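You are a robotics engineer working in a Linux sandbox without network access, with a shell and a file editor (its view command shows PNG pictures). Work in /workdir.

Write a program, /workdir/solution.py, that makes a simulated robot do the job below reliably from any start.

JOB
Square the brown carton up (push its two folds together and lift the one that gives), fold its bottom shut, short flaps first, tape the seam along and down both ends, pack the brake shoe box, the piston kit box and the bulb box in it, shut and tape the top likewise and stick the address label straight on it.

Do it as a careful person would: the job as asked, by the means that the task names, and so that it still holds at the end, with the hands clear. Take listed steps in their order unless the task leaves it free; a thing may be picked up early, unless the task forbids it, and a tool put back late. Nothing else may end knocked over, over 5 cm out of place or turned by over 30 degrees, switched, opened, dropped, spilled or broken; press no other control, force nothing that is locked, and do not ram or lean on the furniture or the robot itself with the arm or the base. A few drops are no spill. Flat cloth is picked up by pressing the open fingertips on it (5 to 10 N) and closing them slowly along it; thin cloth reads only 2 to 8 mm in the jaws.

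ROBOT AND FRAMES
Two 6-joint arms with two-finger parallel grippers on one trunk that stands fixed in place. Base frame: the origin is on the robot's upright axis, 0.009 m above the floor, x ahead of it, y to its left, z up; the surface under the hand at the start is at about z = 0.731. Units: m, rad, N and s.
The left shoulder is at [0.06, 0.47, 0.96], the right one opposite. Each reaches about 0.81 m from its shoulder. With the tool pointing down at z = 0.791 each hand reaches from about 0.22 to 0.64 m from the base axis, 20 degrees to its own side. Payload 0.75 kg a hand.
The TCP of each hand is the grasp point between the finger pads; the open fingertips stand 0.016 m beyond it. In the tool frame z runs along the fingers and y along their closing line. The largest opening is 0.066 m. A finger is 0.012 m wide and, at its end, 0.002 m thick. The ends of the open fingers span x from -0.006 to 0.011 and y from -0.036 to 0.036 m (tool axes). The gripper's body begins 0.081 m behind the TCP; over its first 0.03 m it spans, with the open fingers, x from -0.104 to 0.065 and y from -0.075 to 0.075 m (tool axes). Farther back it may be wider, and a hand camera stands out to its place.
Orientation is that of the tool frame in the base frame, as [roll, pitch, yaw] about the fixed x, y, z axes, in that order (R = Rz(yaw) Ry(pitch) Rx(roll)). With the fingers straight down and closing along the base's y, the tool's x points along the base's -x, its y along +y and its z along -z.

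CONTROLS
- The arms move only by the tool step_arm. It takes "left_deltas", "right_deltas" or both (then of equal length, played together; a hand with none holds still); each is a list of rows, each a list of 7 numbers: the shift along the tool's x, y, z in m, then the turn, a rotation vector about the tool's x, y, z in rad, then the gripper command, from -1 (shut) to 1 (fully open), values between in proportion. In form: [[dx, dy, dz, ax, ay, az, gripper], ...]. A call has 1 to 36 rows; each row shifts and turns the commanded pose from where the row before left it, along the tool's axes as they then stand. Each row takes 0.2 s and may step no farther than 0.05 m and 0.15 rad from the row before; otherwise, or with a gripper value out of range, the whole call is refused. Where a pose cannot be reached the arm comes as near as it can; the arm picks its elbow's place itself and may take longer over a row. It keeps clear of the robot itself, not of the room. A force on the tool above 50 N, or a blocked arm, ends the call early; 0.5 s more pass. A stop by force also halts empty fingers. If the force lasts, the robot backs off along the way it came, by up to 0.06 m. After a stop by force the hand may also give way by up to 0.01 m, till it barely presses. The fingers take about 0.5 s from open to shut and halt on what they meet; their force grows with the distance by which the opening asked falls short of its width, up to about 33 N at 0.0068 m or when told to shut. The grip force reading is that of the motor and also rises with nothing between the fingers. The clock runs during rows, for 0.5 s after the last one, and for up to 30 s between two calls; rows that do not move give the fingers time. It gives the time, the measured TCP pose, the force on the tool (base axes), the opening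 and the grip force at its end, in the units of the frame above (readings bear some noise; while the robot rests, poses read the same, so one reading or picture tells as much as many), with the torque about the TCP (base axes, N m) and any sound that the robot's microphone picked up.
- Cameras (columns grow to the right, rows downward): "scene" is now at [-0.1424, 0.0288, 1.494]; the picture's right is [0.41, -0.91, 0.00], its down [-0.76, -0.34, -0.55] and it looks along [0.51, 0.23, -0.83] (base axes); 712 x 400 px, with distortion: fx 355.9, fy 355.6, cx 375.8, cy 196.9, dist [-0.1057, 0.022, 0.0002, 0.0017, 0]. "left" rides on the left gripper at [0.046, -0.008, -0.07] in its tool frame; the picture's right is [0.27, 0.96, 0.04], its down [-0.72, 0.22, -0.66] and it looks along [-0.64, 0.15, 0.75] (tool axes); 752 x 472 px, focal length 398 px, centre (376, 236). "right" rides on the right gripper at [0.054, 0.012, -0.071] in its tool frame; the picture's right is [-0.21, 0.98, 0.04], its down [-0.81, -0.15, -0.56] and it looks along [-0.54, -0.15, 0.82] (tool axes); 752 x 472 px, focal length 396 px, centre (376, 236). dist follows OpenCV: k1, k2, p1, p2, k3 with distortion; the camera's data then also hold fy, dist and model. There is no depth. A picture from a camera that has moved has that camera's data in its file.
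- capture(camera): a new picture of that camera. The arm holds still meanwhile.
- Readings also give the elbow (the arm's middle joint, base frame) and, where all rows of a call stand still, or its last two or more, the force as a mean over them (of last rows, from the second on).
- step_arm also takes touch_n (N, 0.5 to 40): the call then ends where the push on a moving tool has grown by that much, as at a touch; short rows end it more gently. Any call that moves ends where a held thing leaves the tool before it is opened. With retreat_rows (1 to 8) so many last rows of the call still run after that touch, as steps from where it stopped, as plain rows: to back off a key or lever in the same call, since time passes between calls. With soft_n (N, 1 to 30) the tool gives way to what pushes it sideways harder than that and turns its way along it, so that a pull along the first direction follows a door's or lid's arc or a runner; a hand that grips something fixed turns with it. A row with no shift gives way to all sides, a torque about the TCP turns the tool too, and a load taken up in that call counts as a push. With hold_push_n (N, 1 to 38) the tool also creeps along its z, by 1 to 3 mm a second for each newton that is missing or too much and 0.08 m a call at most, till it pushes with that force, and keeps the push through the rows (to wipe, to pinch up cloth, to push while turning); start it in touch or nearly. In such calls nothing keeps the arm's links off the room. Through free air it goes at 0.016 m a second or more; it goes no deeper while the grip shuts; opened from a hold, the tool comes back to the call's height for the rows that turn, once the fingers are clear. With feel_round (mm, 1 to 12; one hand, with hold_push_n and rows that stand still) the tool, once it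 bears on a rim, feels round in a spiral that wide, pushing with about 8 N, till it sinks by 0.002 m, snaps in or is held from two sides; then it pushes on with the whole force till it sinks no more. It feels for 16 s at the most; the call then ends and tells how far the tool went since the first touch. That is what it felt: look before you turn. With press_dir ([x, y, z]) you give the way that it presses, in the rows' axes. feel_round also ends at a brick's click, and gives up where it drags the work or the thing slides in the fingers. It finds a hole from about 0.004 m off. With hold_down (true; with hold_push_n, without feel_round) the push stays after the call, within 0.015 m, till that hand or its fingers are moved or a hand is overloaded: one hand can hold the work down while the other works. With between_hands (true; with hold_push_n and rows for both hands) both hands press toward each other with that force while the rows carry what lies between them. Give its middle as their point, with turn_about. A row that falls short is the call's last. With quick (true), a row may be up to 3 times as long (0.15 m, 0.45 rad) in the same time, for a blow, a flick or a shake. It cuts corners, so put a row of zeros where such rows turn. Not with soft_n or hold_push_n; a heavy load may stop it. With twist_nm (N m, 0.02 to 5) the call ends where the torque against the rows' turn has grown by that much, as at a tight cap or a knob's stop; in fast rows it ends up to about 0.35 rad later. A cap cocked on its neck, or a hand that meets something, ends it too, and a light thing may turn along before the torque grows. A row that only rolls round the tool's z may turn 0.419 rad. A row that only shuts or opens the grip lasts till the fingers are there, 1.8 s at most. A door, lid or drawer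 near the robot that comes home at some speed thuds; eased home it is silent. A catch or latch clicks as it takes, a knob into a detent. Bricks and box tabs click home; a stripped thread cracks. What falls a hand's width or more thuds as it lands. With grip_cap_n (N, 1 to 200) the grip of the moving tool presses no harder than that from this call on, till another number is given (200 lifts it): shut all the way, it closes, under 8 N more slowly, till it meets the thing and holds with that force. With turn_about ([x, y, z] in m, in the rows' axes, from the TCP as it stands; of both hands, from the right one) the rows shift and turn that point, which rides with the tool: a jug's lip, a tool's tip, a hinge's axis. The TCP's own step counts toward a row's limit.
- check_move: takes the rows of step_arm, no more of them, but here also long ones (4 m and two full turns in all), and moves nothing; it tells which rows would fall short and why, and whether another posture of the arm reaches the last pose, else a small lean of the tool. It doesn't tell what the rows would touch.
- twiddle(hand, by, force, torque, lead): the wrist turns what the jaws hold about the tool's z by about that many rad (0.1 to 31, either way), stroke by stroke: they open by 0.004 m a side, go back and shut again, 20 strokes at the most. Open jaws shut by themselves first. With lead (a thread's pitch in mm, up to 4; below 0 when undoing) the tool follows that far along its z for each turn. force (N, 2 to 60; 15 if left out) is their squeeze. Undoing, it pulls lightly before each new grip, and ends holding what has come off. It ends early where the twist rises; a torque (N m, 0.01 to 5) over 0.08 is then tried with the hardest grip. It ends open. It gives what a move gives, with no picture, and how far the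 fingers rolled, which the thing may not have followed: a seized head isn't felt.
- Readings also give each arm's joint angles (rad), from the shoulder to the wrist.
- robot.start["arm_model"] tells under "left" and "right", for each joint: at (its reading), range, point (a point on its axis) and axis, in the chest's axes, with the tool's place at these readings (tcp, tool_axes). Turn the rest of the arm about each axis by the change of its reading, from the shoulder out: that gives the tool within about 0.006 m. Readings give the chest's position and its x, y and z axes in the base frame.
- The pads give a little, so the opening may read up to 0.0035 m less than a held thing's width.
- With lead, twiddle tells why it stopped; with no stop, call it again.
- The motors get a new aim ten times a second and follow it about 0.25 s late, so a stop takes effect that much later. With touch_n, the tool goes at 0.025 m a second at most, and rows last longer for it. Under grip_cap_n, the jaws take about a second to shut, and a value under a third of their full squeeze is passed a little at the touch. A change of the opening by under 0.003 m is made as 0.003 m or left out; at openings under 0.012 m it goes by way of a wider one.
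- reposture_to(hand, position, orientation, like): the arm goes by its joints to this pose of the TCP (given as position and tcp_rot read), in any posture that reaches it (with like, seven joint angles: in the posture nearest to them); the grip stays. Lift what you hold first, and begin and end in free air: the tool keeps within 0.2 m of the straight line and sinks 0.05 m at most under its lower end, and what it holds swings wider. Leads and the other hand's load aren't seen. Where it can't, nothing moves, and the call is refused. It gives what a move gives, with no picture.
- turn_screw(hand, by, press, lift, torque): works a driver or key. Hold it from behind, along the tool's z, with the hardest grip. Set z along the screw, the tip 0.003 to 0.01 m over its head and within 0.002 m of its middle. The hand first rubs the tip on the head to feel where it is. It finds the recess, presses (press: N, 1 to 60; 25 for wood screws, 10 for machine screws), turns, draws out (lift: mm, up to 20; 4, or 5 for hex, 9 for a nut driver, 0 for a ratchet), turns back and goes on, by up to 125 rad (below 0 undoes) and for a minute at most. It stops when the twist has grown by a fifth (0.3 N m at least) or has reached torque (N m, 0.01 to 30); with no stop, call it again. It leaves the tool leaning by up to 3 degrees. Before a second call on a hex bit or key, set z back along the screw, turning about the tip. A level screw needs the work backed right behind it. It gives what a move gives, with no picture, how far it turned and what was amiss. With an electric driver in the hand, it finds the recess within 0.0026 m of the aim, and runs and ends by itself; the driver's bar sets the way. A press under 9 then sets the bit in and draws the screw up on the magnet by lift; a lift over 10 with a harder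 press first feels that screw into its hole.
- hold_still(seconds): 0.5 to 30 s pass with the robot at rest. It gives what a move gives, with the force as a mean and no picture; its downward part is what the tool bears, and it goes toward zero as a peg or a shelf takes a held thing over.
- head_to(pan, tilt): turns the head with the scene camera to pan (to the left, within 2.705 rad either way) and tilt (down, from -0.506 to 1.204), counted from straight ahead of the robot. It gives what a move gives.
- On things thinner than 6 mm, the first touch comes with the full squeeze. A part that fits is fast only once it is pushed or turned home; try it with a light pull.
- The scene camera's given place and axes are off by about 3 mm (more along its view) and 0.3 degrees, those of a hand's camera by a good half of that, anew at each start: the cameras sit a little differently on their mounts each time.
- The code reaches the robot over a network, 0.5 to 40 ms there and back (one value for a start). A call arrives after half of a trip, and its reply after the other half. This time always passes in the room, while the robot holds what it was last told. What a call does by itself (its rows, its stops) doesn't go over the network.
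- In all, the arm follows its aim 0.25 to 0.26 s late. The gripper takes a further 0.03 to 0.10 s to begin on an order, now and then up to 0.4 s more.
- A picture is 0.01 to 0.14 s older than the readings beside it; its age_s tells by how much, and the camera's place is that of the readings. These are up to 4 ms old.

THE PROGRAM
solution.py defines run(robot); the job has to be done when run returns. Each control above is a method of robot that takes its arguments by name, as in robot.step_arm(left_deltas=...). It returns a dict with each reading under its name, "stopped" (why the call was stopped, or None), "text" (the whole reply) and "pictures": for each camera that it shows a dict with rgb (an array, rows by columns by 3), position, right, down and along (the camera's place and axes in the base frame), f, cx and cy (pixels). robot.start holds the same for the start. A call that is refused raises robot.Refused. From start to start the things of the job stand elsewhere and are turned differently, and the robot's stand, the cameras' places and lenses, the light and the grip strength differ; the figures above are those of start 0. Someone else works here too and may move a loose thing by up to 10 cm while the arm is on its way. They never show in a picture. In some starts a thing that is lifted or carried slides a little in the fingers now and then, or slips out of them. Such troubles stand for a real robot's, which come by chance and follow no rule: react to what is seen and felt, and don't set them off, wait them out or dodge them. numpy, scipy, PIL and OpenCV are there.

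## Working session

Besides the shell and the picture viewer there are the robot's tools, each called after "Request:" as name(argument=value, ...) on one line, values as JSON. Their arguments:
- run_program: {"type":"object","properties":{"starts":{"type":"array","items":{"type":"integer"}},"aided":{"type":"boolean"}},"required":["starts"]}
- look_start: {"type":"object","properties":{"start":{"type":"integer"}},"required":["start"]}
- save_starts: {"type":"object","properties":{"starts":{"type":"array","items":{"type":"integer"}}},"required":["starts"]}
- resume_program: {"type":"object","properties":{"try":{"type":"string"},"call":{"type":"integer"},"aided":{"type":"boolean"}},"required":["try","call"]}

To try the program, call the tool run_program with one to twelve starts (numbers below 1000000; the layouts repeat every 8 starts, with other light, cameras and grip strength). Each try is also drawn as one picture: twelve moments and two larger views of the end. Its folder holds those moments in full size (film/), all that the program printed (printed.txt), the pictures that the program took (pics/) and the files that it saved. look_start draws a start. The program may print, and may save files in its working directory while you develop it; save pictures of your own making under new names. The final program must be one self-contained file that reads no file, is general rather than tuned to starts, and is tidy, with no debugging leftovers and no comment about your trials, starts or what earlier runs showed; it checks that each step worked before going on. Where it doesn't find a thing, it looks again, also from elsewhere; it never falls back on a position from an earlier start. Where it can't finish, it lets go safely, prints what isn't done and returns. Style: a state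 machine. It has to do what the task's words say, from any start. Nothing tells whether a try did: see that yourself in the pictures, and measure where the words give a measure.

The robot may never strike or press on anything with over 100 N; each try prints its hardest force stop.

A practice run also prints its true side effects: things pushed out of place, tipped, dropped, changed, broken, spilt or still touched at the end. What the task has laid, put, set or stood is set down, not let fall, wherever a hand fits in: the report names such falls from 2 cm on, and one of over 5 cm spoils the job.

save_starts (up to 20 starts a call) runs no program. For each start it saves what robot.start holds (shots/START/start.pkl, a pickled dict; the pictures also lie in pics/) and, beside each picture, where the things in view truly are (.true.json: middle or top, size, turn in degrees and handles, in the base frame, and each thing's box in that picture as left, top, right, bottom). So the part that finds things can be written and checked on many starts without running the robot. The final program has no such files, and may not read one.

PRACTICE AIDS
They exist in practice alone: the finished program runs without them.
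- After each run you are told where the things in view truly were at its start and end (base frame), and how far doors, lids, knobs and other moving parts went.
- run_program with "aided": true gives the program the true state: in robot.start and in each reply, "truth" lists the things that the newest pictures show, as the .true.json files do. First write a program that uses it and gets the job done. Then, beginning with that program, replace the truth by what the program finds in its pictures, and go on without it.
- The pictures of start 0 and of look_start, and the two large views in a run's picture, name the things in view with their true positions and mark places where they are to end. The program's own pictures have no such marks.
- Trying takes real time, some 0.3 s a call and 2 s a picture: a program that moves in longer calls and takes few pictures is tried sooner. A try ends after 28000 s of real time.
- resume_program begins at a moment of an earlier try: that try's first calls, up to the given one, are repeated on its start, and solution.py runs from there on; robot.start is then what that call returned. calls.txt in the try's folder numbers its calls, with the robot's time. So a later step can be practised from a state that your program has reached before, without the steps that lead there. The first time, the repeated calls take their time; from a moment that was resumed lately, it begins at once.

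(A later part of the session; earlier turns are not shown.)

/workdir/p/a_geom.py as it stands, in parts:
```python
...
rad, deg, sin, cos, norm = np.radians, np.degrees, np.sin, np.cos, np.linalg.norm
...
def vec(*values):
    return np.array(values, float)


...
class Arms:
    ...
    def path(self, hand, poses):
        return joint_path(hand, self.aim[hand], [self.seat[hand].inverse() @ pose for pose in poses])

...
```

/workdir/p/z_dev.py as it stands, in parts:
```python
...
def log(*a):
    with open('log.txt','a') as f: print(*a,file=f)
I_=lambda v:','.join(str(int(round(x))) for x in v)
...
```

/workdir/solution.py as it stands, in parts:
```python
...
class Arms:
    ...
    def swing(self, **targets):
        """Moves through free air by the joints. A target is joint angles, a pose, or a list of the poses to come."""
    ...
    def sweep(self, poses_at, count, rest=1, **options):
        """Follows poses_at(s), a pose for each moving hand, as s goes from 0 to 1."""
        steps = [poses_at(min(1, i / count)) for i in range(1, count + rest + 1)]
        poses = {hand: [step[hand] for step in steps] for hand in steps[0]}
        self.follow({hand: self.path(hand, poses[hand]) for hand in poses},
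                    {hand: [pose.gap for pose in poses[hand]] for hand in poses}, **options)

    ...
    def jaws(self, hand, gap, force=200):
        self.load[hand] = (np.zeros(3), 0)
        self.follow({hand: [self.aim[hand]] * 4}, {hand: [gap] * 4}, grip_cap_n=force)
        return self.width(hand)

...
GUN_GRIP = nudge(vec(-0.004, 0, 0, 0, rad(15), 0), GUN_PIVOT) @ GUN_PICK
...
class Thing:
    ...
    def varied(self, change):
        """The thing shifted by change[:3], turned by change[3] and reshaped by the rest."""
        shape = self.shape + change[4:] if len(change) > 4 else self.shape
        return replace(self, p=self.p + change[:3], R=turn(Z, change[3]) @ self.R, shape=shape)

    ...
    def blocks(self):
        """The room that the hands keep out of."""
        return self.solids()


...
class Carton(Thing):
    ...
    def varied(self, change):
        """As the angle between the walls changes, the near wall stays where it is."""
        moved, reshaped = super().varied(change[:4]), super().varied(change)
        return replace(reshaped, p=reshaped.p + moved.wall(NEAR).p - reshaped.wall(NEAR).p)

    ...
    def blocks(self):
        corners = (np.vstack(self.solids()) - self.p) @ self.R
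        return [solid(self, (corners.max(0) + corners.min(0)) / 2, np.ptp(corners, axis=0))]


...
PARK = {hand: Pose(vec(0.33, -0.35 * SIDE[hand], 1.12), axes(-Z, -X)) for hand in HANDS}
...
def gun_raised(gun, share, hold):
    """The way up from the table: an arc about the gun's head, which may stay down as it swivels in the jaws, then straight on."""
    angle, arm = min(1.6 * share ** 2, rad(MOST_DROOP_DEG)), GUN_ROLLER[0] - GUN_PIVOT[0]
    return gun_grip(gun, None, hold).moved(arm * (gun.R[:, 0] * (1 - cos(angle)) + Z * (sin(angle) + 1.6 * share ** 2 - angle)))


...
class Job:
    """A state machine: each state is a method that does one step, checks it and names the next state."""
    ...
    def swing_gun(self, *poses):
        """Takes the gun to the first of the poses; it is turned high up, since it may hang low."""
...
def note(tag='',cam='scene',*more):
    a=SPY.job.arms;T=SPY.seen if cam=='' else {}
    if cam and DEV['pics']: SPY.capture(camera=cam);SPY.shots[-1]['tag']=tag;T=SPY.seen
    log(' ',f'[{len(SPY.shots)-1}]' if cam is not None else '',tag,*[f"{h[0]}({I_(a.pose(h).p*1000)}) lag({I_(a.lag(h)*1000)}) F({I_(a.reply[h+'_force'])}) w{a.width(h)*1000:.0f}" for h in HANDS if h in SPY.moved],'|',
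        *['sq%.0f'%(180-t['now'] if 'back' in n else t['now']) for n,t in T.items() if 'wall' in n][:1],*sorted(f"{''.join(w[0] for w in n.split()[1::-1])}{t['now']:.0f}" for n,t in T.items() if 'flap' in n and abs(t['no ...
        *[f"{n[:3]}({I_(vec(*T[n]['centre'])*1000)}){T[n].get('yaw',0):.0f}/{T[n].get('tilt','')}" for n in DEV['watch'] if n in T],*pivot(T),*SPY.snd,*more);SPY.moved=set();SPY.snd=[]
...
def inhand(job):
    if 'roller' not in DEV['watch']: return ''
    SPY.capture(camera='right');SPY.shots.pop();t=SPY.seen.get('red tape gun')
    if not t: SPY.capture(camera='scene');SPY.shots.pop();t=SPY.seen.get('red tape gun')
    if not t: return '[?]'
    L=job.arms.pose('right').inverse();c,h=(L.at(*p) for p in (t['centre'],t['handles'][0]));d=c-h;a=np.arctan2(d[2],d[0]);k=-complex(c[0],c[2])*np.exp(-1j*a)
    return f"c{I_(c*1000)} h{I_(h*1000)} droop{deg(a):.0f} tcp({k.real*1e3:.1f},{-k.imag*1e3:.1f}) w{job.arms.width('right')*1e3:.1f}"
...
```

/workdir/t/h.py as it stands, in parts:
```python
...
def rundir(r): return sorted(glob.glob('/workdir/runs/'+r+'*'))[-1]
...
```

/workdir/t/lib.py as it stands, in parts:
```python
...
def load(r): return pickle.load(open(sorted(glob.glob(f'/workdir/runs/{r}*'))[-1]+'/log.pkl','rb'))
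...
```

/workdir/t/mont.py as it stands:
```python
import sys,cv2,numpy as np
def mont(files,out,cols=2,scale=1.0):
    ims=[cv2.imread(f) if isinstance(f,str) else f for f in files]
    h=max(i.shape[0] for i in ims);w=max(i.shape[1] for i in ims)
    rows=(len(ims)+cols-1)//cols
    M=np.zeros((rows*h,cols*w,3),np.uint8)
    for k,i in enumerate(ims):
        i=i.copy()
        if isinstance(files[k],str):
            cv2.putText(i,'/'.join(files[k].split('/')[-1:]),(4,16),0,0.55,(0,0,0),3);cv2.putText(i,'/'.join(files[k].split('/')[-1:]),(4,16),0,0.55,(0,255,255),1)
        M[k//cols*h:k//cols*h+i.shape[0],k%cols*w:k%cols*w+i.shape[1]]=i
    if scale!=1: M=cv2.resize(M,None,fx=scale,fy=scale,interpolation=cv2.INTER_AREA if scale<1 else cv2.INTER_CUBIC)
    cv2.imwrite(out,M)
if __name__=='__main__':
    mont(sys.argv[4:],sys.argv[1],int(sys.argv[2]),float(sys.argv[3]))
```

```bash
cd /workdir && cat t/jz.py; echo ----; ls p/; echo; cat p/*dev* 2>/dev/null | head -150
```

```text
import sys;sys.path.insert(0,'/workdir/t')
from h import *
sv,tr=pickle.load(open(rundir(sys.argv[1])+'/saves.pkl','rb'))
for i,(st,n,blob,r) in enumerate(sv):
    if st!='tape': continue
    J=rich(pickle.loads(blob)[0]);A=rich(pickle.loads(blob)[1]);lid=J['carton'].lid();k=0
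    for t in tr:
        if n<t[0]<=sv[i+1][1] and t[2]['right'][4]:
            aim,cmd,lead=t[2]['right'][:3];q=np.delete(t[3]['right_joint angles'],2)
            f=lambda q:(lid.inverse()@A['seat']['right']@forward('right',q+A['offset']['right'])@GUN_GRIP.inverse())
            if (k or f(aim).at(*GUN_ROLLER)[0]<-0.13 and f(aim).at(*GUN_ROLLER)[2]<0) and k<4:
                k+=1;print(t[0],'aim',I_(f(aim).at(*GUN_ROLLER)*1000),'lean%.0f'%deg(np.arcsin(f(aim).R[0,0])),'is',I_(f(q).at(*GUN_ROLLER)*1000),'q',I_(deg(aim)),'q-aim',I_((q-aim)*1000),'lead',I_(lead*1000),'aim mrad',I_(aim[1:3]*1000),'reach' in t[3]['text'])
    print()
----
a_geom.py
b_things.py
c_eyes.py
d_job.py
z_dev.py

import pickle, base64, traceback, time, zlib
np.set_printoptions(precision=4,suppress=True,linewidth=200)
DEVOFF={0:[[0.32,0,-0.45,-0.54,1.11,-2.83],[-1.31,-0.1,-0.1,3.11,0.6,-1.52]],3:[[0.56,-0.14,0.57,-0.97,-1.76,-2.38],[0.9,-0.33,0.94,-0.86,-3.14,3.08]]}
def log(*a):
    with open('log.txt','a') as f: print(*a,file=f)
I_=lambda v:','.join(str(int(round(x))) for x in v)
class Spy:
    def __init__(s,robot): s.r=robot;s.start=robot.start;s.Refused=robot.Refused;s.n=DEV['call'];s.shots=[];s.T={};s.seen={};s.moved=set();s.saves=[];s.trace=[];s.job=None;s.snd=[]
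    def __getattr__(s,name):
        def f(**k):
            r=getattr(s.r,name)(**k);s.n+=1
            if name=='capture':
                a=s.job.arms;p=dict(r['pictures'][k['camera']]);p['rgb']=cv2.imencode('.png',p['rgb'])[1].ravel()
                s.shots.append(dict(cam=k['camera'],tag=s.job.state,pic=p,off=dict(a.offset),seat=plain(a.seat),err=dict(s.job.eyes.mount_error),job=plain({k:v for k,v in s.job.__dict__.items() if k not in('arms','eyes')}),r={k:v for k,v in {**a.reply,**r}.items() if k not in('pictures','truth')},truth=r.get('truth'),n=s.n))
                s.seen={t['name'].replace('brown carton ',''):t for t in r.get('truth') or []};s.T.update(s.seen)
            else:
                s.moved|={h for h in HANDS if h+'_deltas' in k}
                s.trace.append((s.n,s.job.state,{h:(s.job.arms.aim[h]-s.job.arms.offset[h],s.job.arms.command(h),s.job.arms.lead[h],0,h+'_deltas' in k) for h in HANDS},{k:v for k,v in r.items() if k not in('pictures','truth')}))
                if r.get('stopped'): log('  STOP',s.n,r['stopped'])
                s.snd+=[l[7:] for l in r['text'].split('\n') if l.startswith('heard')]
                ex=[l for l in r['text'].split('\n') if not any(k in l for k in('time_s','_position','tcp_rot','_force','mean force','torque:','gripper_w','joint angles','elbow:','chest','head pan','joints allow','stops so','stopped in','heard'))]
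                if ex and name!='check_move': log('  note',s.n,ex)
            return r
        return f
def note(tag='',cam='scene',*more):
    a=SPY.job.arms;T=SPY.seen if cam=='' else {}
    if cam and DEV['pics']: SPY.capture(camera=cam);SPY.shots[-1]['tag']=tag;T=SPY.seen
    log(' ',f'[{len(SPY.shots)-1}]' if cam is not None else '',tag,*[f"{h[0]}({I_(a.pose(h).p*1000)}) lag({I_(a.lag(h)*1000)}) F({I_(a.reply[h+'_force'])}) w{a.width(h)*1000:.0f}" for h in HANDS if h in SPY.moved],'|',
        *['sq%.0f'%(180-t['now'] if 'back' in n else t['now']) for n,t in T.items() if 'wall' in n][:1],*sorted(f"{''.join(w[0] for w in n.split()[1::-1])}{t['now']:.0f}" for n,t in T.items() if 'flap' in n and abs(t['now'])>1.5 and not(SPY.job.upright and 'bottom' in n and t['now']>88)),
        *[f"{n[:3]}({I_(vec(*T[n]['centre'])*1000)}){T[n].get('yaw',0):.0f}/{T[n].get('tilt','')}" for n in DEV['watch'] if n in T],*pivot(T),*SPY.snd,*more);SPY.moved=set();SPY.snd=[]
def pivot(T):
    a=SPY.job.arms;t=T.get('red tape gun')
    if t and a.load['right'][1]:
        h=(a.pose('right')@GUN_GRIP.inverse()).R.T@(vec(*t['centre'])-vec(*t['handles'][0]));yield 'droop%.0f'%deg(np.arctan2(-h[2],h[0]))
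def seen(g,f,share,*more):
    SPY.shots[-1].update(guess=plain(g),found=plain(f),tag='look '+f.name)
    note(f"look {f.name[:5]}({I_([*f.p*1000,deg(heading(f.R[:,0]))])}) by({I_([*(f.p-g.p)[:2]*1000,deg(wrap(heading(f.R[:,0])-heading(g.R[:,0])))])}) {I_(deg(np.ravel(f.shape)))} {share:.2f}",'',*more)
TAPE=[]
def gunrel(job):
    SPY.capture(camera='scene');SPY.shots.pop();T=SPY.seen;t=T.get('red tape gun');R=job.carton.lid().R
    if not t or 'brown carton' not in T: return ''
    c=vec(*T['brown carton']['centre']);g=job.arms.pose('right')@GUN_GRIP.inverse()
    return f"c{np.round((c-job.carton.p)@R*1000,1)} g{np.round((vec(*t['centre'])-c)@R*1000,1)} h{np.round((vec(*t['handles'][0])-c)@R*1000,1)} tq{job.arms.reply['right_wrist_torque']@R[:,1]:.2f}"
def trueroller(job):
    if 'roller' not in DEV['watch']: return ''
    SPY.capture(camera='scene');SPY.shots.pop();t=SPY.seen.get('red tape gun');L=job.carton.lid();C=SPY.T['brown carton']
    if not t: return '[?]'
    ends=[vec(*x['centre']) for n,x in SPY.seen.items() if n in [f"{e} {'top' if job.upright else 'bottom'} flap" for e in('left','right')]]
    if len(ends)==2: d=(ends[0]-ends[1])*(1,1,0);SPY.L=Pose((ends[0]+ends[1])/2+Z*.0055,turn(Z,heading(d*np.sign(d[0]))))
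    L=getattr(SPY,'__dict__').get('L',L).inverse();c,h=(L.at(*p) for p in (t['centre'],t['handles'][0]));y=c[1]+(c-h)[1]*1.6;sw=deg((c-h)[1]/.088)
    c,h=complex(*c[::2]),complex(*h[::2]);k=(c-h)/complex(.088,.017);r=c+k/abs(k)*complex(.141,-.05)
    return f"[{r.real*1e3:.0f},{y*1e3:.0f},{r.imag*1e3:.0f} s{sw:.0f} yaw{deg(np.arcsin(job.held_gun().R[0,2])):.0f} w{job.arms.width('right')*1e4:.0f} F{I_(job.arms.reply['right_force']@job.carton.lid().R)}]\n"
def inhand(job):
    if 'roller' not in DEV['watch']: return ''
    SPY.capture(camera='right');SPY.shots.pop();t=SPY.seen.get('red tape gun')
    if not t: SPY.capture(camera='scene');SPY.shots.pop();t=SPY.seen.get('red tape gun')
    if not t: return '[?]'
    L=job.arms.pose('right').inverse();c,h=(L.at(*p) for p in (t['centre'],t['handles'][0]));d=c-h;a=np.arctan2(d[2],d[0]);k=-complex(c[0],c[2])*np.exp(-1j*a)
    return f"c{I_(c*1000)} h{I_(h*1000)} droop{deg(a):.0f} tcp({k.real*1e3:.1f},{-k.imag*1e3:.1f}) w{job.arms.width('right')*1e3:.1f}"
def checkpoint(job):
    if TAPE: log('  roll',*TAPE);TAPE.clear()
    d={k:v for k,v in job.__dict__.items() if k not in('arms','eyes')}
    SPY.saves.append((job.state,SPY.n,pickle.dumps((plain(d),plain({k:v for k,v in job.arms.__dict__.items() if k not in('robot','reply')}),plain({k:v for k,v in job.eyes.__dict__.items() if k not in('robot','arms')}),SPY.T)),{k:v for k,v in job.arms.reply.items() if k!='pictures'}))
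    log(f"== {len(SPY.saves)-1} {job.state} call {SPY.n} t={job.arms.reply['time_s']:.0f}")
    if len(SPY.saves)>DEV['count'] or sum(job.troubles.values())>DEV['troubles'] or (len(SPY.saves)>1 and job.state==DEV['stop']): raise KeyboardInterrupt
def plain(v):
    if hasattr(v,'__dataclass_fields__'): return ('@',type(v).__name__,plain(v.__dict__))
    if isinstance(v,dict): return {k:plain(x) for k,x in v.items()}
    return [plain(x) for x in v] if isinstance(v,list) else v
def rich(v):
    if isinstance(v,tuple) and len(v)==3 and isinstance(v[0],str) and v[0]=='@': return globals()[v[1]](**rich(v[2]))
    if isinstance(v,dict): return {k:rich(x) for k,x in v.items()}
    return [rich(x) for x in v] if isinstance(v,list) else v
def run(robot):
    global SPY
    SPY=Spy(robot);job=SPY.job=Job(SPY)
    if DEV['saved']:
        a,b,c,SPY.T=pickle.loads(base64.b64decode(DEV['saved']));job.__dict__.update(rich(a));job.arms.__dict__.update(rich(b));job.eyes.__dict__.update(rich(c))
    if DEV['state']: job.state=DEV['state']
    job.troubles=Counter()
    job.box_tries=Counter(job.box_tries);job.arms.sounds=Counter(job.arms.sounds)
    try: job.run()
    except KeyboardInterrupt: pass
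    except Exception: log(traceback.format_exc()[-700:]);print('EXCEPTION')
    pickle.dump(SPY.shots,open('log.pkl','wb'));pickle.dump((SPY.saves,SPY.trace),open('saves.pkl','wb'))
```

```bash
cd /workdir && sed -n 165,197p p/b_things.py; ls runs/154_start126/film; python3 - <<'E'
import pickle
L=pickle.load(open('runs/154_start126/log.pkl','rb'))
print(type(L), len(L))
print(type(L[0]), L[300] if not isinstance(L,dict) else list(L))
E
```

```text
    def hold(self):
        """The fingertips' distance from its end and top and the hand's dip with which both fit in the carton and it hangs level."""
        return (0.044, 0.012, 70) if self.size[0] > 0.1 else (0.036, np.clip(self.size[2] - 0.027, 0.012, 0.016), 65)

    def solids(self):
        return [solid(self, Z * self.size[2] / 2, self.size)]

    def patches(self, eye):
        """How much colour its parts add: its top and its front bear white letters and a white band."""
        parts = [(1, (0, 0, 0.5), (1, 1, 1)), (-1, (0, -0.2, 1), (1, 0.38, 0)), (-0.3, (0, 0.23, 1), (0.88, 0.26, 0))]
        if (eye - self.p) @ self.R[:, 1] < -self.size[1] / 2:
            parts += [(-1, (0, -0.5, 0.3), (1, 0, 0.38)), (-0.3, (0, -0.5, 0.73), (0.88, 0, 0.26))]
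        return [(shade, solid(self, 0.98 * self.size * middle, 0.98 * self.size * size)) for shade, middle, size in parts]


@dataclass
class Gun(Thing):
    """Lies on its side, with x from the handle toward the roller."""
    name: str = 'tape gun'
    colour, likeness, turn_deg = ORANGE, 0.65, 180

    def solids(self):
        return [solid(self, (-0.088, -0.017, 0), 1, HANDLE), solid(self, (0.036, 0.0105, 0.001), (0.107, 0.107, 0.048), DRUM)]

    def blocks(self):
        parts = (-0.088, -0.017, 0.13, 0.022), (0.036, 0.01, 0.106, 0.07), (0.036, 0.01, 0.07, 0.106), (0.11, -0.03, 0.085, 0.065)
        return [solid(self, (x, y, 0), (length, width, GUN_THICKNESS)) for x, y, length, width in parts]


def swivel(angle):
    return nudge(vec(0, 0, 0, 0, angle, 0), GUN_PIVOT)


00_0s.png
01_378s.png
02_768s.png
03_856s.png
04_924s.png
05_1055s.png
06_1147s.png
07_1189s.png
08_1235s.png
09_1263s.png
10_1305s.png
11_1353s.png
<class 'list'> 135Traceback (most recent call last):
  File "<stdin>", line 4, in <module>
IndexError: list index out of range
```

```bash
cd /workdir && cat > t/pg.py <<'E'
import sys;sys.path.insert(0,'/workdir/t')
from h import *
sv,tr=pickle.load(open(rundir(sys.argv[1])+'/saves.pkl','rb'))
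a,b=int(sys.argv[2]),int(sys.argv[3])
for t in tr:
    if a<=t[0]<=b:
        r=t[3];q=np.delete(r['right_joint angles'],2)
        print(t[0],t[1][:9],'p',I_(vec(*r['right_position'])*1000),'q',I_(deg(q)),'F',I_(r['right_force']),'T',np.round(r['right_wrist_torque'],2),'w%.1f'%(r['right_gripper_width']*1000),'g%.0f'%r['right_gripper_force'],r.get('stopped') or '',*[l for l in r['text'].split('\n') if l.startswith('heard')])
E
python3 t/pg.py 154_start126 163 216; echo; python3 t/pg.py 154_start126 236 258;  python3 t/pg.py 154_start126 290 312
```

```text
163 take_gun p 346,-459,753 q 3,20,133,-2,29,-150 F 0,0,4 T [-0.05  0.19  0.08] w34.0 g0 
164 take_gun p 346,-460,752 q 3,21,133,-2,28,-151 F -4,1,11 T [-0.13  0.28  0.03] w34.0 g0 
165 take_gun p 346,-460,752 q 3,21,133,-2,28,-151 F -10,0,23 T [-0.31  0.38  0.06] w34.4 g0 
166 take_gun p 346,-460,751 q 3,21,133,-2,28,-150 F 2,-2,-4 T [-0.01 -0.2  -0.07] w34.4 g1 
167 take_gun p 346,-460,751 q 3,21,133,-3,28,-150 F 3,0,0 T [-0.14 -0.03 -0.04] w19.8 g22 
168 take_gun p 346,-460,751 q 3,21,133,-3,28,-150 F 3,-2,0 T [ 0.03 -0.09 -0.02] w19.8 g22 
169 take_gun p 409,-498,1054 q -3,-1,92,-3,90,-156 F 2,1,-10 T [-0.01  0.18 -0.02] w19.2 g22 
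171 right_gun p 396,-476,1162 q 0,0,70,-2,112,-156 F -8,-1,-11 T [0.1  0.16 0.  ] w19.2 g23 
172 right_gun p 395,-475,1163 q 1,0,70,-3,112,-111 F -5,-1,-7 T [0.36 0.24 0.07] w19.2 g22 
173 right_gun p 446,-293,1082 q 8,14,76,38,97,-111 F 0,-1,1 T [-0.12  0.35  0.11] w18.4 g22 
174 right_gun p 416,-248,1052 q 15,10,87,38,87,-110 F 12,2,-1 T [-0.1   0.35  0.14] w18.4 g22 
175 right_gun p 411,-243,1070 q 8,31,92,89,118,-131 F 0,-2,-2 T [-0.32 -0.04 -0.06] w17.7 g22 
176 right_gun p 419,-254,1080 q 6,32,89,89,119,-128 F -11,0,-2 T [-0.2   0.13 -0.13] w17.7 g22 
177 right_gun p 422,-258,1168 q 6,25,82,96,118,-112 F 1,0,-9 T [-0.07  0.11  0.24] w17.7 g22 
178 right_gun p 353,-267,1373 q 5,8,65,108,109,-69 F 1,-1,-9 T [-0.08  0.    0.14] w17.7 g21 
179 right_gun p 628,-379,1395 q 4,8,64,88,14,-92 F 9,0,-3 T [ 0.15 -0.02  0.18] w17.1 g22 
180 right_gun p 628,-380,1395 q 4,8,64,86,14,-90 F 5,0,-5 T [ 0.11 -0.04  0.21] w17.1 g22 
181 right_gun p 636,-457,1399 q 4,8,65,87,-9,-90 F 6,0,-2 T [ 0.08 -0.07  0.15] w17.1 g22 
182 right_gun p 636,-458,1398 q 4,8,65,88,-10,-91 F 6,-1,-2 T [ 0.03 -0.05  0.2 ] w17.1 g22 
183 right_gun p 582,-394,1302 q 11,-5,96,25,-15,-27 F 12,2,0 T [0.11 0.13 0.1 ] w16.1 g22 
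185 tape p 550,-337,1099 q 8,5,124,-22,-52,46 F 1,1,1 T [-0.14  0.05 -0.1 ] w16.1 g22 
187 tape p 592,-388,840 q 3,45,118,-18,-72,91 F -5,-2,3 T [-0.48 -0.1   0.1 ] w16.1 g22 
188 tape p 586,-392,839 q 4,44,120,-14,-73,90 F 15,-16,-15 T [-0.25  0.01  0.49] w16.0 g22 
189 recover p 559,-352,1031 q 5,16,126,-24,-65,43 F 10,0,-11 T [-0.03 -0.34  0.08] w16.1 g22  heard: rip
190 recover p 554,-340,1156 q 7,0,118,-31,-46,43 F 3,0,-10 T [ 0.13 -0.24  0.05] w16.1 g22  heard: snap
191 recover p 464,-204,1219 q 33,-11,118,-3,-31,0 F 3,1,-11 T [ 0.2  -0.21  0.03] w16.1 g22 
192 recover p 464,-204,1219 q 33,-11,118,-3,-31,0 F 2,0,-11 T [ 0.21 -0.29  0.03] w16.1 g22 
193 recover p 463,-205,1223 q 33,-11,118,-3,-31,0 F 1,3,-10 T [ 0.23 -0.09 -0.03] w16.1 g22 
194 recover p 463,-205,1223 q 33,-11,118,-3,-31,0 F 2,2,-10 T [ 0.28 -0.07  0.  ] w16.1 g22 
195 recover p 463,-205,1223 q 33,-11,118,-3,-31,0 F 2,2,-10 T [ 0.19 -0.09 -0.03] w16.1 g22 
196 recover p 463,-205,1223 q 33,-11,118,-3,-31,0 F 1,3,-11 T [ 0.24 -0.08 -0.03] w16.1 g22 
197 recover p 463,-205,1223 q 33,-11,118,-3,-31,0 F 1,2,-11 T [ 0.26 -0.07 -0.02] w16.1 g22 
198 recover p 463,-205,1223 q 33,-11,118,-3,-31,0 F 2,2,-10 T [ 0.24 -0.07 -0.01] w16.1 g22 
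199 recover p 463,-205,1223 q 33,-11,118,-3,-31,0 F 1,4,-10 T [ 0.24 -0.09 -0.07] w16.1 g22 
200 recover p 463,-205,1223 q 33,-11,118,-3,-31,0 F 2,3,-10 T [ 0.26 -0.05 -0.02] w16.1 g22 
201 recover p 463,-205,1223 q 33,-11,118,-3,-31,0 F 0,2,-11 T [ 0.22 -0.08 -0.02] w16.1 g22 
202 recover p 463,-205,1223 q 33,-11,118,-3,-31,0 F 1,2,-10 T [ 0.23 -0.12 -0.04] w16.1 g22 
203 recover p 584,-394,1302 q 10,-5,96,24,-15,-26 F -9,-1,-9 T [ 0.13 -0.32 -0.11] w16.1 g22 
204 recover p 637,-458,1396 q 5,8,65,87,-10,-91 F -9,1,-3 T [ 0.21 -0.05 -0.17] w16.1 g22 
205 recover p 638,-456,1396 q 4,8,65,89,-9,-93 F -10,0,-4 T [ 0.08 -0.06 -0.21] w16.1 g22 
206 recover p 630,-379,1392 q 5,8,65,88,13,-92 F 8,1,-2 T [ 0.15 -0.03 -0.17] w16.1 g22 
207 recover p 630,-376,1389 q 5,8,65,88,14,-92 F 7,1,-2 T [ 0.25 -0.04 -0.19] w16.1 g23 
208 recover p 354,-268,1373 q 4,8,65,109,109,-68 F 7,1,-1 T [-0.01  0.19 -0.21] w16.1 g22 
209 recover p 393,-476,1162 q 0,0,70,-3,112,-68 F 12,1,3 T [ 0.54 -0.08  0.03] w16.0 g22 
210 recover p 391,-477,1163 q 0,0,70,-3,112,-158 F 5,0,-5 T [ 0.1   0.53 -0.06] w16.0 g22 
211 recover p 401,-493,1054 q -6,7,84,3,105,-158 F 0,1,0 T [ 0.02  0.59 -0.03] w16.0 g22 
212 recover p 340,-458,755 q -1,25,125,7,46,-161 F -1,0,2 T [-0.21  0.18  0.08] w16.1 g22 
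213 recover p 340,-457,755 q -1,25,125,7,46,-162 F 3,0,4 T [-0.11 -0.09  0.02] w34.0 g0 
214 recover p 345,-465,954 q 3,-9,121,-3,70,-150 F 1,0,-7 T [ 0.06 -0.26  0.03] w34.0 g0 
215 recover p 326,-357,1119 q 25,-11,91,-3,102,24 F 1,1,-5 T [ 0.04 -0.22  0.02] w34.0 g0 
216 recover p 326,-357,1120 q 25,-11,91,-3,102,24 F 1,0,-6 T [ 0.07 -0.18  0.01] w34.0 g0 

236 take_gun p 360,-470,755 q 1,21,130,-3,30,-152 F 0,0,4 T [-0.02  0.19  0.  ] w34.0 g0 
237 take_gun p 360,-470,752 q 1,22,130,-3,30,-151 F 2,-1,5 T [ 0.    0.22 -0.01] w34.0 g0 
238 take_gun p 359,-470,752 q 1,22,130,-3,30,-151 F -4,0,13 T [-0.14  0.34 -0.07] w34.0 g0 
239 take_gun p 357,-471,752 q 1,22,130,-3,31,-152 F 0,0,-6 T [ 0.01 -0.25 -0.02] w34.0 g0 
240 take_gun p 357,-471,752 q 1,22,130,-3,31,-152 F 1,0,0 T [ 0.04 -0.06  0.02] w19.8 g22 
241 take_gun p 357,-471,752 q 1,22,130,-3,31,-152 F 1,0,0 T [ 0.03 -0.09  0.01] w19.8 g22 
242 take_gun p 422,-509,1056 q -5,2,89,-3,91,-157 F 1,0,-9 T [0.11 0.14 0.  ] w19.6 g22 
244 right_gun p 394,-477,1164 q 0,0,70,-3,112,-157 F 2,-1,-9 T [0.1  0.16 0.03] w19.6 g22 
245 right_gun p 393,-476,1166 q 0,0,70,-3,112,-111 F 9,0,0 T [ 0.22  0.42 -0.01] w19.6 g22 
246 right_gun p 448,-293,1081 q 8,14,75,38,97,-111 F 1,0,0 T [-0.1   0.35  0.08] w19.6 g22 
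247 right_gun p 418,-248,1051 q 15,10,86,38,87,-110 F 13,3,-2 T [-0.06  0.29  0.16] w19.6 g22 
248 right_gun p 411,-243,1069 q 8,32,91,89,118,-131 F 0,0,-1 T [-0.36  0.05 -0.12] w19.0 g23 
249 right_gun p 419,-254,1078 q 6,32,89,89,119,-128 F -10,0,-3 T [-0.21  0.12 -0.16] w19.0 g22 
250 right_gun p 422,-257,1167 q 6,25,81,96,119,-112 F 1,1,-10 T [-0.1   0.09  0.23] w19.0 g22 
251 right_gun p 351,-268,1374 q 4,8,66,109,109,-69 F 2,1,-9 T [-0.17  0.05  0.15] w19.0 g22 
252 right_gun p 625,-380,1396 q 4,8,65,87,14,-91 F 2,0,-6 T [ 0.08 -0.05  0.19] w19.0 g22 
253 right_gun p 624,-382,1399 q 4,8,65,89,14,-93 F 6,0,-3 T [0.01 0.   0.18] w19.0 g22 
254 right_gun p 632,-457,1403 q 4,8,65,87,-9,-90 F 4,-2,-2 T [ 0.08 -0.04  0.16] w19.0 g22 
255 right_gun p 632,-459,1402 q 4,8,65,88,-10,-92 F 0,0,-3 T [ 0.03 -0.06  0.01] w19.0 g22 
256 right_gun p 582,-394,1302 q 11,-5,96,24,-15,-27 F 12,2,-1 T [0.16 0.06 0.06] w19.0 g22 
258 tape p 552,-335,1098 q 8,5,124,-23,-52,46 F -1,2,1 T [-0.12  0.08 -0.09] w19.0 g22 
290 tape p 226,197,952 q 86,46,75,59,-42,-134 F -2,21,-10 T [0.58 0.49 0.04] w19.2 g22 
291 tape p 223,196,939 q 86,47,76,58,-43,-132 F -3,8,0 T [ 0.37  0.47 -0.09] w19.2 g22  heard: rip
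292 tape p 221,195,916 q 86,50,76,56,-44,-129 F -3,0,1 T [ 0.42  0.4  -0.07] w19.2 g22  heard: rip
293 tape p 226,192,924 q 86,49,76,54,-45,-124 F -2,20,-10 T [0.51 0.43 0.06] w19.2 g22 
294 tape p 288,85,1061 q 78,27,100,40,-59,-65 F 0,15,-8 T [0.5  0.45 0.22] w19.4 g22  heard: snap
295 lift_gun p 279,81,1077 q 80,26,100,44,-61,-62 F 0,1,-10 T [ 0.2  -0.03  0.06] w19.4 g22 
296 lift_gun p 289,65,1186 q 79,15,94,51,-52,-67 F -1,2,-11 T [ 0.3  -0.1  -0.11] w19.4 g22 
297 lift_gun p 464,-204,1220 q 33,-11,118,-2,-31,-1 F 1,3,-11 T [ 0.27 -0.14 -0.01] w18.6 g22 
298 lift_gun p 464,-204,1220 q 33,-11,118,-2,-31,-1 F 1,2,-11 T [ 0.24 -0.13 -0.01] w18.6 g22 
299 put_gun p 464,-204,1220 q 33,-11,118,-2,-31,-1 F 1,2,-11 T [ 0.25 -0.11 -0.02] w18.6 g22 
300 put_gun p 582,-394,1304 q 11,-5,96,25,-15,-28 F -9,1,-9 T [ 0.04 -0.25 -0.1 ] w18.6 g22 
301 put_gun p 637,-458,1396 q 5,8,65,89,-10,-93 F -10,-1,-4 T [-0.03 -0.02  0.13] w18.6 g22 
302 put_gun p 637,-458,1396 q 5,8,65,91,-10,-95 F -10,-1,-4 T [ 0.01 -0.06 -0.14] w18.6 g22 
303 put_gun p 629,-380,1393 q 5,8,64,86,13,-90 F 5,0,-1 T [ 0.12 -0.01 -0.16] w18.6 g22 
304 put_gun p 628,-376,1393 q 5,8,64,87,14,-91 F 4,1,-3 T [ 0.12 -0.02 -0.24] w18.6 g22 
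305 put_gun p 354,-267,1374 q 5,8,65,108,109,-68 F 1,1,-5 T [-0.06  0.16 -0.23] w18.6 g22 
306 put_gun p 393,-478,1162 q 0,0,70,-2,112,-69 F 11,1,3 T [ 0.42 -0.04  0.  ] w18.4 g22 
307 put_gun p 392,-477,1162 q 0,0,70,-3,112,-158 F 9,0,1 T [0.03 0.54 0.01] w18.4 g22 
308 put_gun p 402,-494,1055 q -6,7,83,3,105,-158 F 0,1,-1 T [-0.03  0.42  0.  ] w18.4 g22 
309 put_gun p 350,-460,768 q -1,23,125,6,46,-160 F -9,1,25 T [-2.22 -2.81 -0.2 ] w21.9 g22 
310 put_gun p 339,-457,755 q -1,25,125,7,46,-162 F 1,0,3 T [-0.03 -0.2  -0.04] w33.8 g0 
311 put_gun p 345,-464,952 q 3,-8,121,-3,70,-150 F 2,-1,-5 T [ 0.08 -0.09 -0.02] w33.8 g0 
312 put_gun p 326,-358,1119 q 25,-11,91,-3,103,24 F 2,0,-4 T [ 0.02 -0.13  0.  ] w33.8 g0 
```

```bash
cd /workdir && cat mk2 | head -60; grep -n "HANDLE\b" p/b_things.py | head; sed -n '/^class Arms/,$p' p/a_geom.py
```

```text
#!/usr/bin/env python3
# mk2 [-r RUN -i SAVE] [-state S] [-stop S] [-n count] [-w watch,..] [-q] [-final]
import argparse,glob,pickle,base64,re
ap=argparse.ArgumentParser()
for o in('-r','-state','-stop'): ap.add_argument(o)
ap.add_argument('-i',type=int,default=-1);ap.add_argument('-n',type=int,default=999);ap.add_argument('-t',type=int,default=0);ap.add_argument('-w',default='brown carton');ap.add_argument('-q',action='store_true');ap.add_argument('-final',action='store_true')
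a=ap.parse_args();F=sorted(glob.glob('/workdir/p/*.py'))
if a.final: s=''.join(l for f in F if 'dev' not in f for l in open(f) if not l.rstrip().endswith('#D')).rstrip()+'\n'
else:
    D=dict(troubles=a.t,call=0,saved=None,state=a.state,stop=a.stop,count=a.n,watch=a.w.split(','),pics=not a.q,reply=None)
    if a.r:
        run=sorted(glob.glob('/workdir/runs/'+a.r+'*'))[-1];st,n,blob,r=pickle.load(open(run+'/saves.pkl','rb'))[0][a.i]
        D.update(call=n,saved=base64.b64encode(blob).decode());pickle.dump(r,open('/tmp/reply.pkl','wb'));print('resume',run.split('/')[-1],'call',n,st)
    s=''.join(open(f).read() for f in F)+f'DEV={D!r}\n'
open('/workdir/solution.py','w').write(s);compile(s,'solution.py','exec')
import dis,builtins,types,sys
m=types.ModuleType('chk');sys.modules['chk']=m;c=compile(s,'solution.py','exec');exec(c,m.__dict__)
def walk(c):
    for i in dis.get_instructions(c):
        if i.opname=='LOAD_GLOBAL' and i.argval not in m.__dict__ and not hasattr(builtins,i.argval) and i.argval!='SPY': print('UNDEFINED',i.argval,'in',c.co_name)
    for k in c.co_consts:
        if isinstance(k,types.CodeType): walk(k)
walk(c);print('built',len(s.split('\n')),'lines')
20:HANDLE = np.vstack([CUBE * (vec(0.1205, 0.0148, 0.026) + axis * 0.007) for axis in (X, Y, Z)])
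187:        return [solid(self, (-0.088, -0.017, 0), 1, HANDLE), solid(self, (0.036, 0.0105, 0.001), (0.107, 0.107, 0.048), DRUM)]
class Arms:
    """Moves both arms, allowing for friction, sag, the offsets of the joints' readings and how each arm sits on the trunk."""

    def __init__(self, robot):
        self.robot = robot
        self.reply = robot.start
        self.offset, self.lead = ({hand: np.zeros(6) for hand in HANDS} for _ in range(2))
        self.seat = {hand: nudge(np.zeros(6)) for hand in HANDS}
        self.aim = {hand: self.joints(hand) for hand in HANDS}
        self.sent = {hand: forward(hand, self.reading(hand)) for hand in HANDS}
        self.gap = {hand: WIDE for hand in HANDS}
        self.load = {hand: (np.zeros(3), 0) for hand in HANDS}
        self.sounds = Counter()

    def reading(self, hand):
        return np.delete(self.reply[hand + '_joint angles'], 2)

    def joints(self, hand):
        return self.reading(hand) + self.offset[hand]

    def pose(self, hand):
        return self.seat[hand] @ forward(hand, self.joints(hand))

    def goal(self, hand):
        return self.seat[hand] @ forward(hand, self.aim[hand])

    def as_read(self, hand, pose):
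        """Where the robot takes its hand to be at a pose; by that it keeps the hand off its own body."""
        return replace(forward(hand, self.path(hand, [pose])[0] - self.offset[hand]), gap=pose.gap)

    def path(self, hand, poses):
        return joint_path(hand, self.aim[hand], [self.seat[hand].inverse() @ pose for pose in poses])

    def solids(self, hand):
        return [solid(self.seat[hand], 0, 1, part) for part in arm_solids(hand, self.joints(hand), self.width(hand))]

    def lag(self, hand):
        """How far the hand stays behind its goal, as when it presses on something."""
        return self.goal(hand).p - self.pose(hand).p

    def width(self, hand):
        return self.reply[hand + '_gripper_width']

    def pressing(self, hand, pose, force, point=None):
        """The goal at which the soft arm, stopped at that pose, presses with that force at a point."""
        q = self.path(hand, [pose])[0]
        lever = vec(0.004, 0, 0.016) if point is None else pose.R.T @ (point - pose.p)
        return replace(self.seat[hand] @ forward(hand, q + joint_torques(hand, q, lever, force) / JOINT_STIFFNESS), gap=pose.gap)

    def sag(self, hand, q):
        lever, weight = self.load[hand]
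        return JOINT_SAG * joint_torques(hand, q, (0, 0, -0.14), Z) + LOAD_SAG * joint_torques(hand, q, lever, Z * weight)

    def command(self, hand):
        """The joint readings to ask for so that the arm comes to rest on its aim."""
        asked = self.aim[hand] - self.offset[hand] + self.lead[hand] + self.sag(hand, self.aim[hand])
        return np.clip(asked, JOINT_LOW + 0.02, JOINT_HIGH - 0.02)

    def reposture(self, hand, q):
        """Goes to joint angles by the robot's own planner, which also sets the commanded pose outright."""
        self.aim[hand], self.lead[hand] = q, np.zeros(6)
        asked = self.command(hand)
        pose = self.sent[hand] = forward(hand, asked)
        self.reply = self.robot.reposture_to(hand=hand, position=pose.p.tolist(), like=np.insert(asked, 2, 0).tolist(),
                                             orientation=Rotation.from_matrix(pose.R).as_euler('xyz').tolist())

    def take_up(self, hand):
        """Takes up the command where the arm stands."""
        try:
            self.reposture(hand, self.joints(hand))
        except self.robot.Refused:
            self.sent[hand] = forward(hand, self.reading(hand))

    def follow(self, paths, gaps=None, **options):
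        """Plays joint paths of equal length."""
        rows = {hand: [] for hand in paths}
        for i in range(min(map(len, paths.values()))):
            goals, pieces = {}, 1
            for hand, path in paths.items():
                friction = JOINT_FRICTION + FRICTION_PER_SAG * np.abs(self.sag(hand, path[i]))
                pull = self.lead[hand] + (path[i] - self.aim[hand]) * friction / 0.001
                self.lead[hand], self.aim[hand] = np.clip(pull, -friction, friction), path[i]
                if gaps and gaps[hand][i] is not None:
                    self.gap[hand] = gaps[hand][i]
                a, b = self.sent[hand], forward(hand, self.command(hand))
                pieces = max(pieces, 1 + int(max(norm(b.p - a.p) / 0.045, norm(to_rotvec(a.R.T @ b.R)) / 0.14)))
                goals[hand] = b
            for hand, goal in goals.items():
                for left in range(pieces, 0, -1):
                    a, b = self.sent[hand], self.sent[hand].toward(goal, 1 / left)
                    row = [*a.R.T @ (b.p - a.p), *to_rotvec(a.R.T @ b.R), min(1, 2 * self.gap[hand] / WIDE - 1)]
                    rows[hand].append([float(value) for value in row])
                    self.sent[hand] = b
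        count = min(map(len, rows.values()))
        for part in np.array_split(np.arange(count), -(-count // 36)):
            deltas = {hand + '_deltas': [rows[hand][i] for i in part] for hand in rows}
            self.reply = self.robot.step_arm(**deltas, **options)
            self.sounds.update(str(self.reply.get('heard')).split(', '))
            stopped = self.reply['stopped']
            if stopped or 'out of reach' in self.reply['text']:
                for hand in HANDS if stopped else rows:
                    self.take_up(hand)
                require(not stopped, stopped)
                return

    def swing(self, **targets):
        """Moves through free air by the joints. A target is joint angles, a pose, or a list of the poses to come."""
        ends, count = {}, 1
        for hand, target in targets.items():
            target = [target] if isinstance(target, Pose) else target
            if isinstance(target, list):
                self.gap[hand] = self.gap[hand] if target[0].gap is None else target[0].gap
                target = best_posture(hand, [self.seat[hand].inverse() @ pose for pose in target])
            start = self.aim[hand]
            if start[4] * target[4] < 0:
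                straight, bend = start + (target - start) * start[4] / (start[4] - target[4]), np.eye(6)[4] * np.sign(start[4]) * 0.2
                self.swing(**{hand: straight + bend})
                self.reposture(hand, straight - bend)
            change = np.abs(target - self.aim[hand]) / vec(0.07, 0.08, 0.1, 0.13, 0.13, 0.13)
            ends[hand], count = target, max(count, 1 + int(change.max()))
        shares = [*np.arange(1, count + 1) / (count + 0.3), 1, 1]
        self.follow({hand: [self.aim[hand] + (end - self.aim[hand]) * s for s in shares] for hand, end in ends.items()})

    def sweep(self, poses_at, count, rest=1, **options):
        """Follows poses_at(s), a pose for each moving hand, as s goes from 0 to 1."""
        steps = [poses_at(min(1, i / count)) for i in range(1, count + rest + 1)]
        poses = {hand: [step[hand] for step in steps] for hand in steps[0]}
        self.follow({hand: self.path(hand, poses[hand]) for hand in poses},
                    {hand: [pose.gap for pose in poses[hand]] for hand in poses}, **options)

    def line(self, step=0.015, left=None, right=None, **options):
        ends = {hand: (self.goal(hand), pose) for hand, pose in zip(HANDS, (left, right)) if pose}
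        count = 1 + int(max(max(norm(b.p - a.p) / step, norm(to_rotvec(a.R.T @ b.R)) / 0.08) for a, b in ends.values()))
        self.sweep(lambda s: {hand: a.toward(b, s) for hand, (a, b) in ends.items()}, count, **options)

    def jaws(self, hand, gap, force=200):
        self.load[hand] = (np.zeros(3), 0)
        self.follow({hand: [self.aim[hand]] * 4}, {hand: [gap] * 4}, grip_cap_n=force)
        return self.width(hand)

    def feel_down(self, hand, steps):
        """Lowers a hand by small steps till it stays behind, and gives the height of its fingertips."""
        free_lag = self.lag(hand)[2]
        for _ in range(steps):
            self.line(0.004, rest=2, **{hand: self.goal(hand).moved(-Z * 0.003)})
            if self.lag(hand)[2] < free_lag - 0.002:
                break
        return self.pose(hand).at(0, 0, 0.016)[2]

    def withdraw(self, hand, back, clear):
        """Draws a hand back along its fingers and up to a clear height, nearer to its shoulder if it must."""
        start = self.pose(hand).back(back)
        for share in (0, 0.25, 0.5, 1):
            pose = start.moved(Z * share * max(0, clear - start.p[2]))
            inward = unit(SHOULDER[hand] - pose.at(0, 0, -HAND))
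            pose = pose.moved(inward * max(0, 0.025 - spare_reach(hand, pose)))
            if joint_room(self.path(hand, [pose])) > 0:
                self.line(0.012, **{hand: pose})
        while self.goal(hand).p[2] < clear - 0.03 and self.aim[hand][1] > -0.5:
            self.swing(**{hand: self.aim[hand] - vec(0, 0.15, 0, 0, 0, 0)})
```

```bash
cd /workdir && cat > t/probe_put.py <<'E'
def _put(self):
    arms, span = self.arms, np.vstack(self.gun_place.blocks())[:, 1]
    aside = np.clip(span.max() + 0.35, 0, max(0.04, span.min() + 0.49))
    self.gun = self.gun_place if self.upright else self.gun_place.varied(vec(0, -aside, 0, 0))
    log('aside',aside,I_(self.gun.p*1000))
    arms.swing(left=PARK['left'])
    self.swing_gun(gun_raised(self.gun, 1, GUN_GRIP))
    SPY.head_to(pan=-0.65,tilt=0.8)
    def show(tag):
        note(tag,'right',inhand(self),np.round(arms.reply['right_wrist_torque'],2))
        note(tag,'scene',{k:v for k,v in SPY.T['red tape gun'].items() if k in('centre','yaw','tilt','handles')})
    show('aloft')
    for a,b in((0,4),(4,7),(7,10),(10,13),(13,16),(16,22)):
        arms.sweep(lambda s: {'right': gun_raised(self.gun, 1 - (a+(b-a)*s)/22, GUN_GRIP)}, b-a, rest=1);show(str(b))
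    arms.jaws('right', 0.034);show('open')
    raise KeyboardInterrupt
Job.put_gun=_put
E
./mk2 -r 154_start126 -i 19 -w 'roller,red tape gun' && cat t/probe_put.py >> solution.py
```

```text
resume 154_start126 call 298 put_gun
built 1967 lines
```

Request:
resume_program(try="154_start126", call=298, aided=true)

```text
start 126: the program ran to its end; ended at 657 s after 45 calls; force stops 0; side effects: pa gun is still touched; picture: runs/155_start126/film.png
truly, at the start (base frame, m): brown carton middle [0.451, -0.105, 0.737], turned -105.0 degrees; brake shoe box middle [0.476, 0.147, 0.758], turned 62.0 degrees; brown carton inside top [0.408, -0.094, 0.814], turned -105.0 degrees; piston kit box middle [0.391, 0.169, 0.759], turned 65.0 degrees; bulb box middle [0.555, 0.093, 0.756], turned -115.0 degrees; address label middle [0.657, 0.089, 0.81], turned -105.0 degrees; brown carton front bottom flap middle [0.365, -0.082, 0.737], turned to 0.0 degrees (shut 90.0, open 0.0); brown carton back bottom flap middle [0.327, -0.227, 0.746], turned to 0.0 degrees (shut 90.0, open 0.0); brown carton left bottom flap middle [0.378, -0.049, 0.744], turned to 0.0 degrees (shut 90.0, open 0.0); brown carton back wall middle [0.413, -0.25, 0.746], turned to 178.0 degrees (shut 90.0, open 0.0); brown carton left wall middle [0.46, -0.071, 0.744], turned to 2.0 degrees (shut 90.0, open 0.0); brown carton left top flap middle [0.542, -0.092, 0.744], turned to 0.0 degrees (shut 90.0, open 0.0); brown carton front top flap middle [0.537, -0.127, 0.737], turned to 0.0 degrees (shut 90.0, open 0.0); brown carton back top flap middle [0.499, -0.272, 0.746], turned to 0.0 degrees (shut 90.0, open 0.0)
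truly, at the end (base frame, m): brown carton middle [0.321, -0.147, 0.862], turned -59.0 degrees; brake shoe box middle [0.476, 0.152, 0.758], turned 62.0 degrees; brown carton inside top [0.387, -0.107, 0.906], turned -59.0 degrees; piston kit box middle [0.391, 0.169, 0.759], turned 65.0 degrees; bulb box middle [0.555, 0.093, 0.756], turned -115.0 degrees; address label middle [0.657, 0.089, 0.81], turned -105.0 degrees; red tape gun middle [0.468, -0.524, 0.785], turned -28.0 degrees; brown carton front top flap middle [0.321, -0.146, 0.773], turned to 0.7 degrees (shut 90.0, open 0.0); brown carton right bottom flap middle [0.425, -0.17, 0.909], turned to 90.0 degrees (shut 90.0, open 0.0); folded pink t-shirt middle [0.238, -0.801, 0.764], turned -103.0 degrees; brown carton front bottom flap middle [0.354, -0.127, 0.912], turned to 90.2 degrees (shut 90.0, open 0.0); folded pink t-shirt middle [0.232, -0.809, 0.744], turned -106.0 degrees; brown carton back bottom flap middle [0.42, -0.087, 0.912], turned to 90.3 degrees (shut 90.0, open 0.0); carton leaflet middle [0.716, -0.252, 0.868], turned -105.0 degrees; brown carton left bottom flap middle [0.348, -0.044, 0.909], turned to 90.0 degrees (shut 90.0, open 0.0); brown carton left wall middle [0.329, -0.012, 0.862], turned to 89.5 degrees (shut 90.0, open 0.0)
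truly, parts that move: brown carton front bottom flap turns from 90 (shut) to 0 (open) degrees: 0 at the start, -1.3 to 90.3 on the way, 90.2 at the end; brown carton back bottom flap turns from 90 (shut) to 0 (open) degrees: 0 at the start, -1.5 to 90.3 on the way, 90.3 at the end; brown carton left bottom flap turns from 90 (shut) to 0 (open) degrees: 0 at the start, 0 to 127.5 on the way, 90 at the end; brown carton back wall turns from 90 (shut) to 0 (open) degrees: 178 at the start, 45.4 to 178 on the way, 90.5 at the end; brown carton left wall turns from 90 (shut) to 0 (open) degrees: 2 at the start, 2 to 134.6 on the way, 89.5 at the end; brown carton left top flap turns from 90 (shut) to 0 (open) degrees: 0 at the start, 0 to 0 on the way, -0 at the end; brown carton front top flap turns from 90 (shut) to 0 (open) degrees: 0 at the start, -0.8 to 4 on the way, 0.7 at the end; brown carton back top flap turns from 90 (shut) to 0 (open) degrees: 0 at the start, -1.9 to 2.5 on the way, 1.2 at the end
```

```bash
cd /workdir && cat runs/155_start126/log.txt | sed 's/sq[0-9]* //; s/b[bflr][0-9]* //g' | cut -c1-230; python3 t/v.py -r 155_start126 -i=0,1,4,5,6,7,8,9,10,11,12,13 -s 0.55 -n 4
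```

```text
== 0 put_gun call 298 t=620
aside 0.0 417,-475,766
  inhand c68,-7,-29 h-25,9,-11 droop-11 tcp(-71.8,-15.9) w18.6
  inhand c72,-10,24 h0,8,-34 droop39 tcp(-71.5,-26.2) w18.4
  inhand c61,-11,24 h-12,7,-35 droop39 tcp(-62.3,-19.6) w18.4
  [0] aloft l(330,350,1119) lag(0,0,1) F(7,-4,5) w0 r(410,-491,1055) lag(1,1,0) F(2,0,0) w18 | red(462,-506,1014)-27/54 droop54 c62,-12,26 h-11,8,-33 droop39 tcp(-64.3,-18.6) w18.4 [0.01 0.51 0.01]
  [1] aloft | red(462,-506,1014)-27/54 droop54 {'centre': [0.462, -0.506, 1.014], 'yaw': -27.0, 'tilt': 54, 'handles': [[0.404, -0.497, 1.089]]}
  [2] 4 r(411,-492,949) lag(-1,1,0) F(0,-1,1) w29 | red(473,-538,837)-33/89 droop67 c102,11,90 h44,9,15 droop52 tcp(-133.5,-25.5) w29.3 [-0.1   0.15 -0.01]
  [3] 4 | red(473,-538,837)-33/89 droop67 {'centre': [0.473, -0.538, 0.837], 'yaw': -33.0, 'tilt': 89, 'handles': [[0.441, -0.518, 0.924]]}
  [4] 7 r(396,-483,899) lag(-3,2,-8) F(9,-1,2) w29 | red(491,-547,820)-32/86 droop47 c129,11,50 h49,9,-1 droop32 tcp(-135.4,-26.8) w28.9 [-0.4  -0.04 -0.01]
  [5] 7 | red(491,-547,820)-32/86 droop47 {'centre': [0.491, -0.547, 0.82], 'yaw': -32.0, 'tilt': 86, 'handles': [[0.434, -0.514, 0.888]]}
  [6] 10 r(368,-466,852) lag(-2,-1,-5) F(-1,-1,7) w28 | red(486,-537,811)-29/85 droop28 c143,6,6 h51,6,-16 droop13 tcp(-140.5,-27.4) w28.5 [-0.41 -0.09 -0.03]
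  [7] 10 | red(486,-537,811)-29/85 droop28 {'centre': [0.486, -0.537, 0.811], 'yaw': -29.0, 'tilt': 85, 'handles': [[0.412, -0.497, 0.855]]}
  [8] 13 r(354,-460,809) lag(-1,0,-1) F(0,0,5) w28 | red(480,-533,803)-29/84 droop14 c142,6,-30 h47,6,-29 droop-1 tcp(-142.6,-29.0) w28.3 [-0.18  0.02  0.11]
  [9] 13 | red(480,-533,803)-29/84 droop14 {'centre': [0.48, -0.533, 0.803], 'yaw': -29.0, 'tilt': 84, 'handles': [[0.398, -0.49, 0.826]]}
  [10] 16 r(349,-457,781) lag(-1,0,-2) F(1,1,5) w28 | red(475,-531,797)-29/85 droop6 c137,7,-52 h43,6,-37 droop-9 tcp(-143.5,-29.8) w28.3 [-0.2   0.04  0.09]
  [11] 16 | red(475,-531,797)-29/85 droop6 {'centre': [0.475, -0.531, 0.797], 'yaw': -29.0, 'tilt': 85, 'handles': [[0.391, -0.486, 0.806]]}
  [12] 22 r(347,-456,755) lag(0,-1,0) F(-2,1,5) w28 | red(470,-529,793)-29/85 droop-2 c129,7,-73 h38,7,-45 droop-17 tcp(-144.8,-31.8) w28.3 [-0.19  0.12  0.11]
  [13] 22 | red(470,-529,793)-29/85 droop-2 {'centre': [0.47, -0.529, 0.793], 'yaw': -29.0, 'tilt': 85, 'handles': [[0.386, -0.484, 0.789]]}
  [14] open r(347,-454,755) lag(0,-2,0) F(1,0,5) w34 | red(468,-524,785)-28/90 c128,5,-64 h41,5,-23 droop-26 tcp(-142.8,-3.0) w34.0 [-0.06 -0.15  0.  ]
  [15] open | red(468,-524,785)-28/90 {'centre': [0.468, -0.524, 0.785], 'yaw': -28.0, 'tilt': 90, 'handles': [[0.385, -0.48, 0.767]]}
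```

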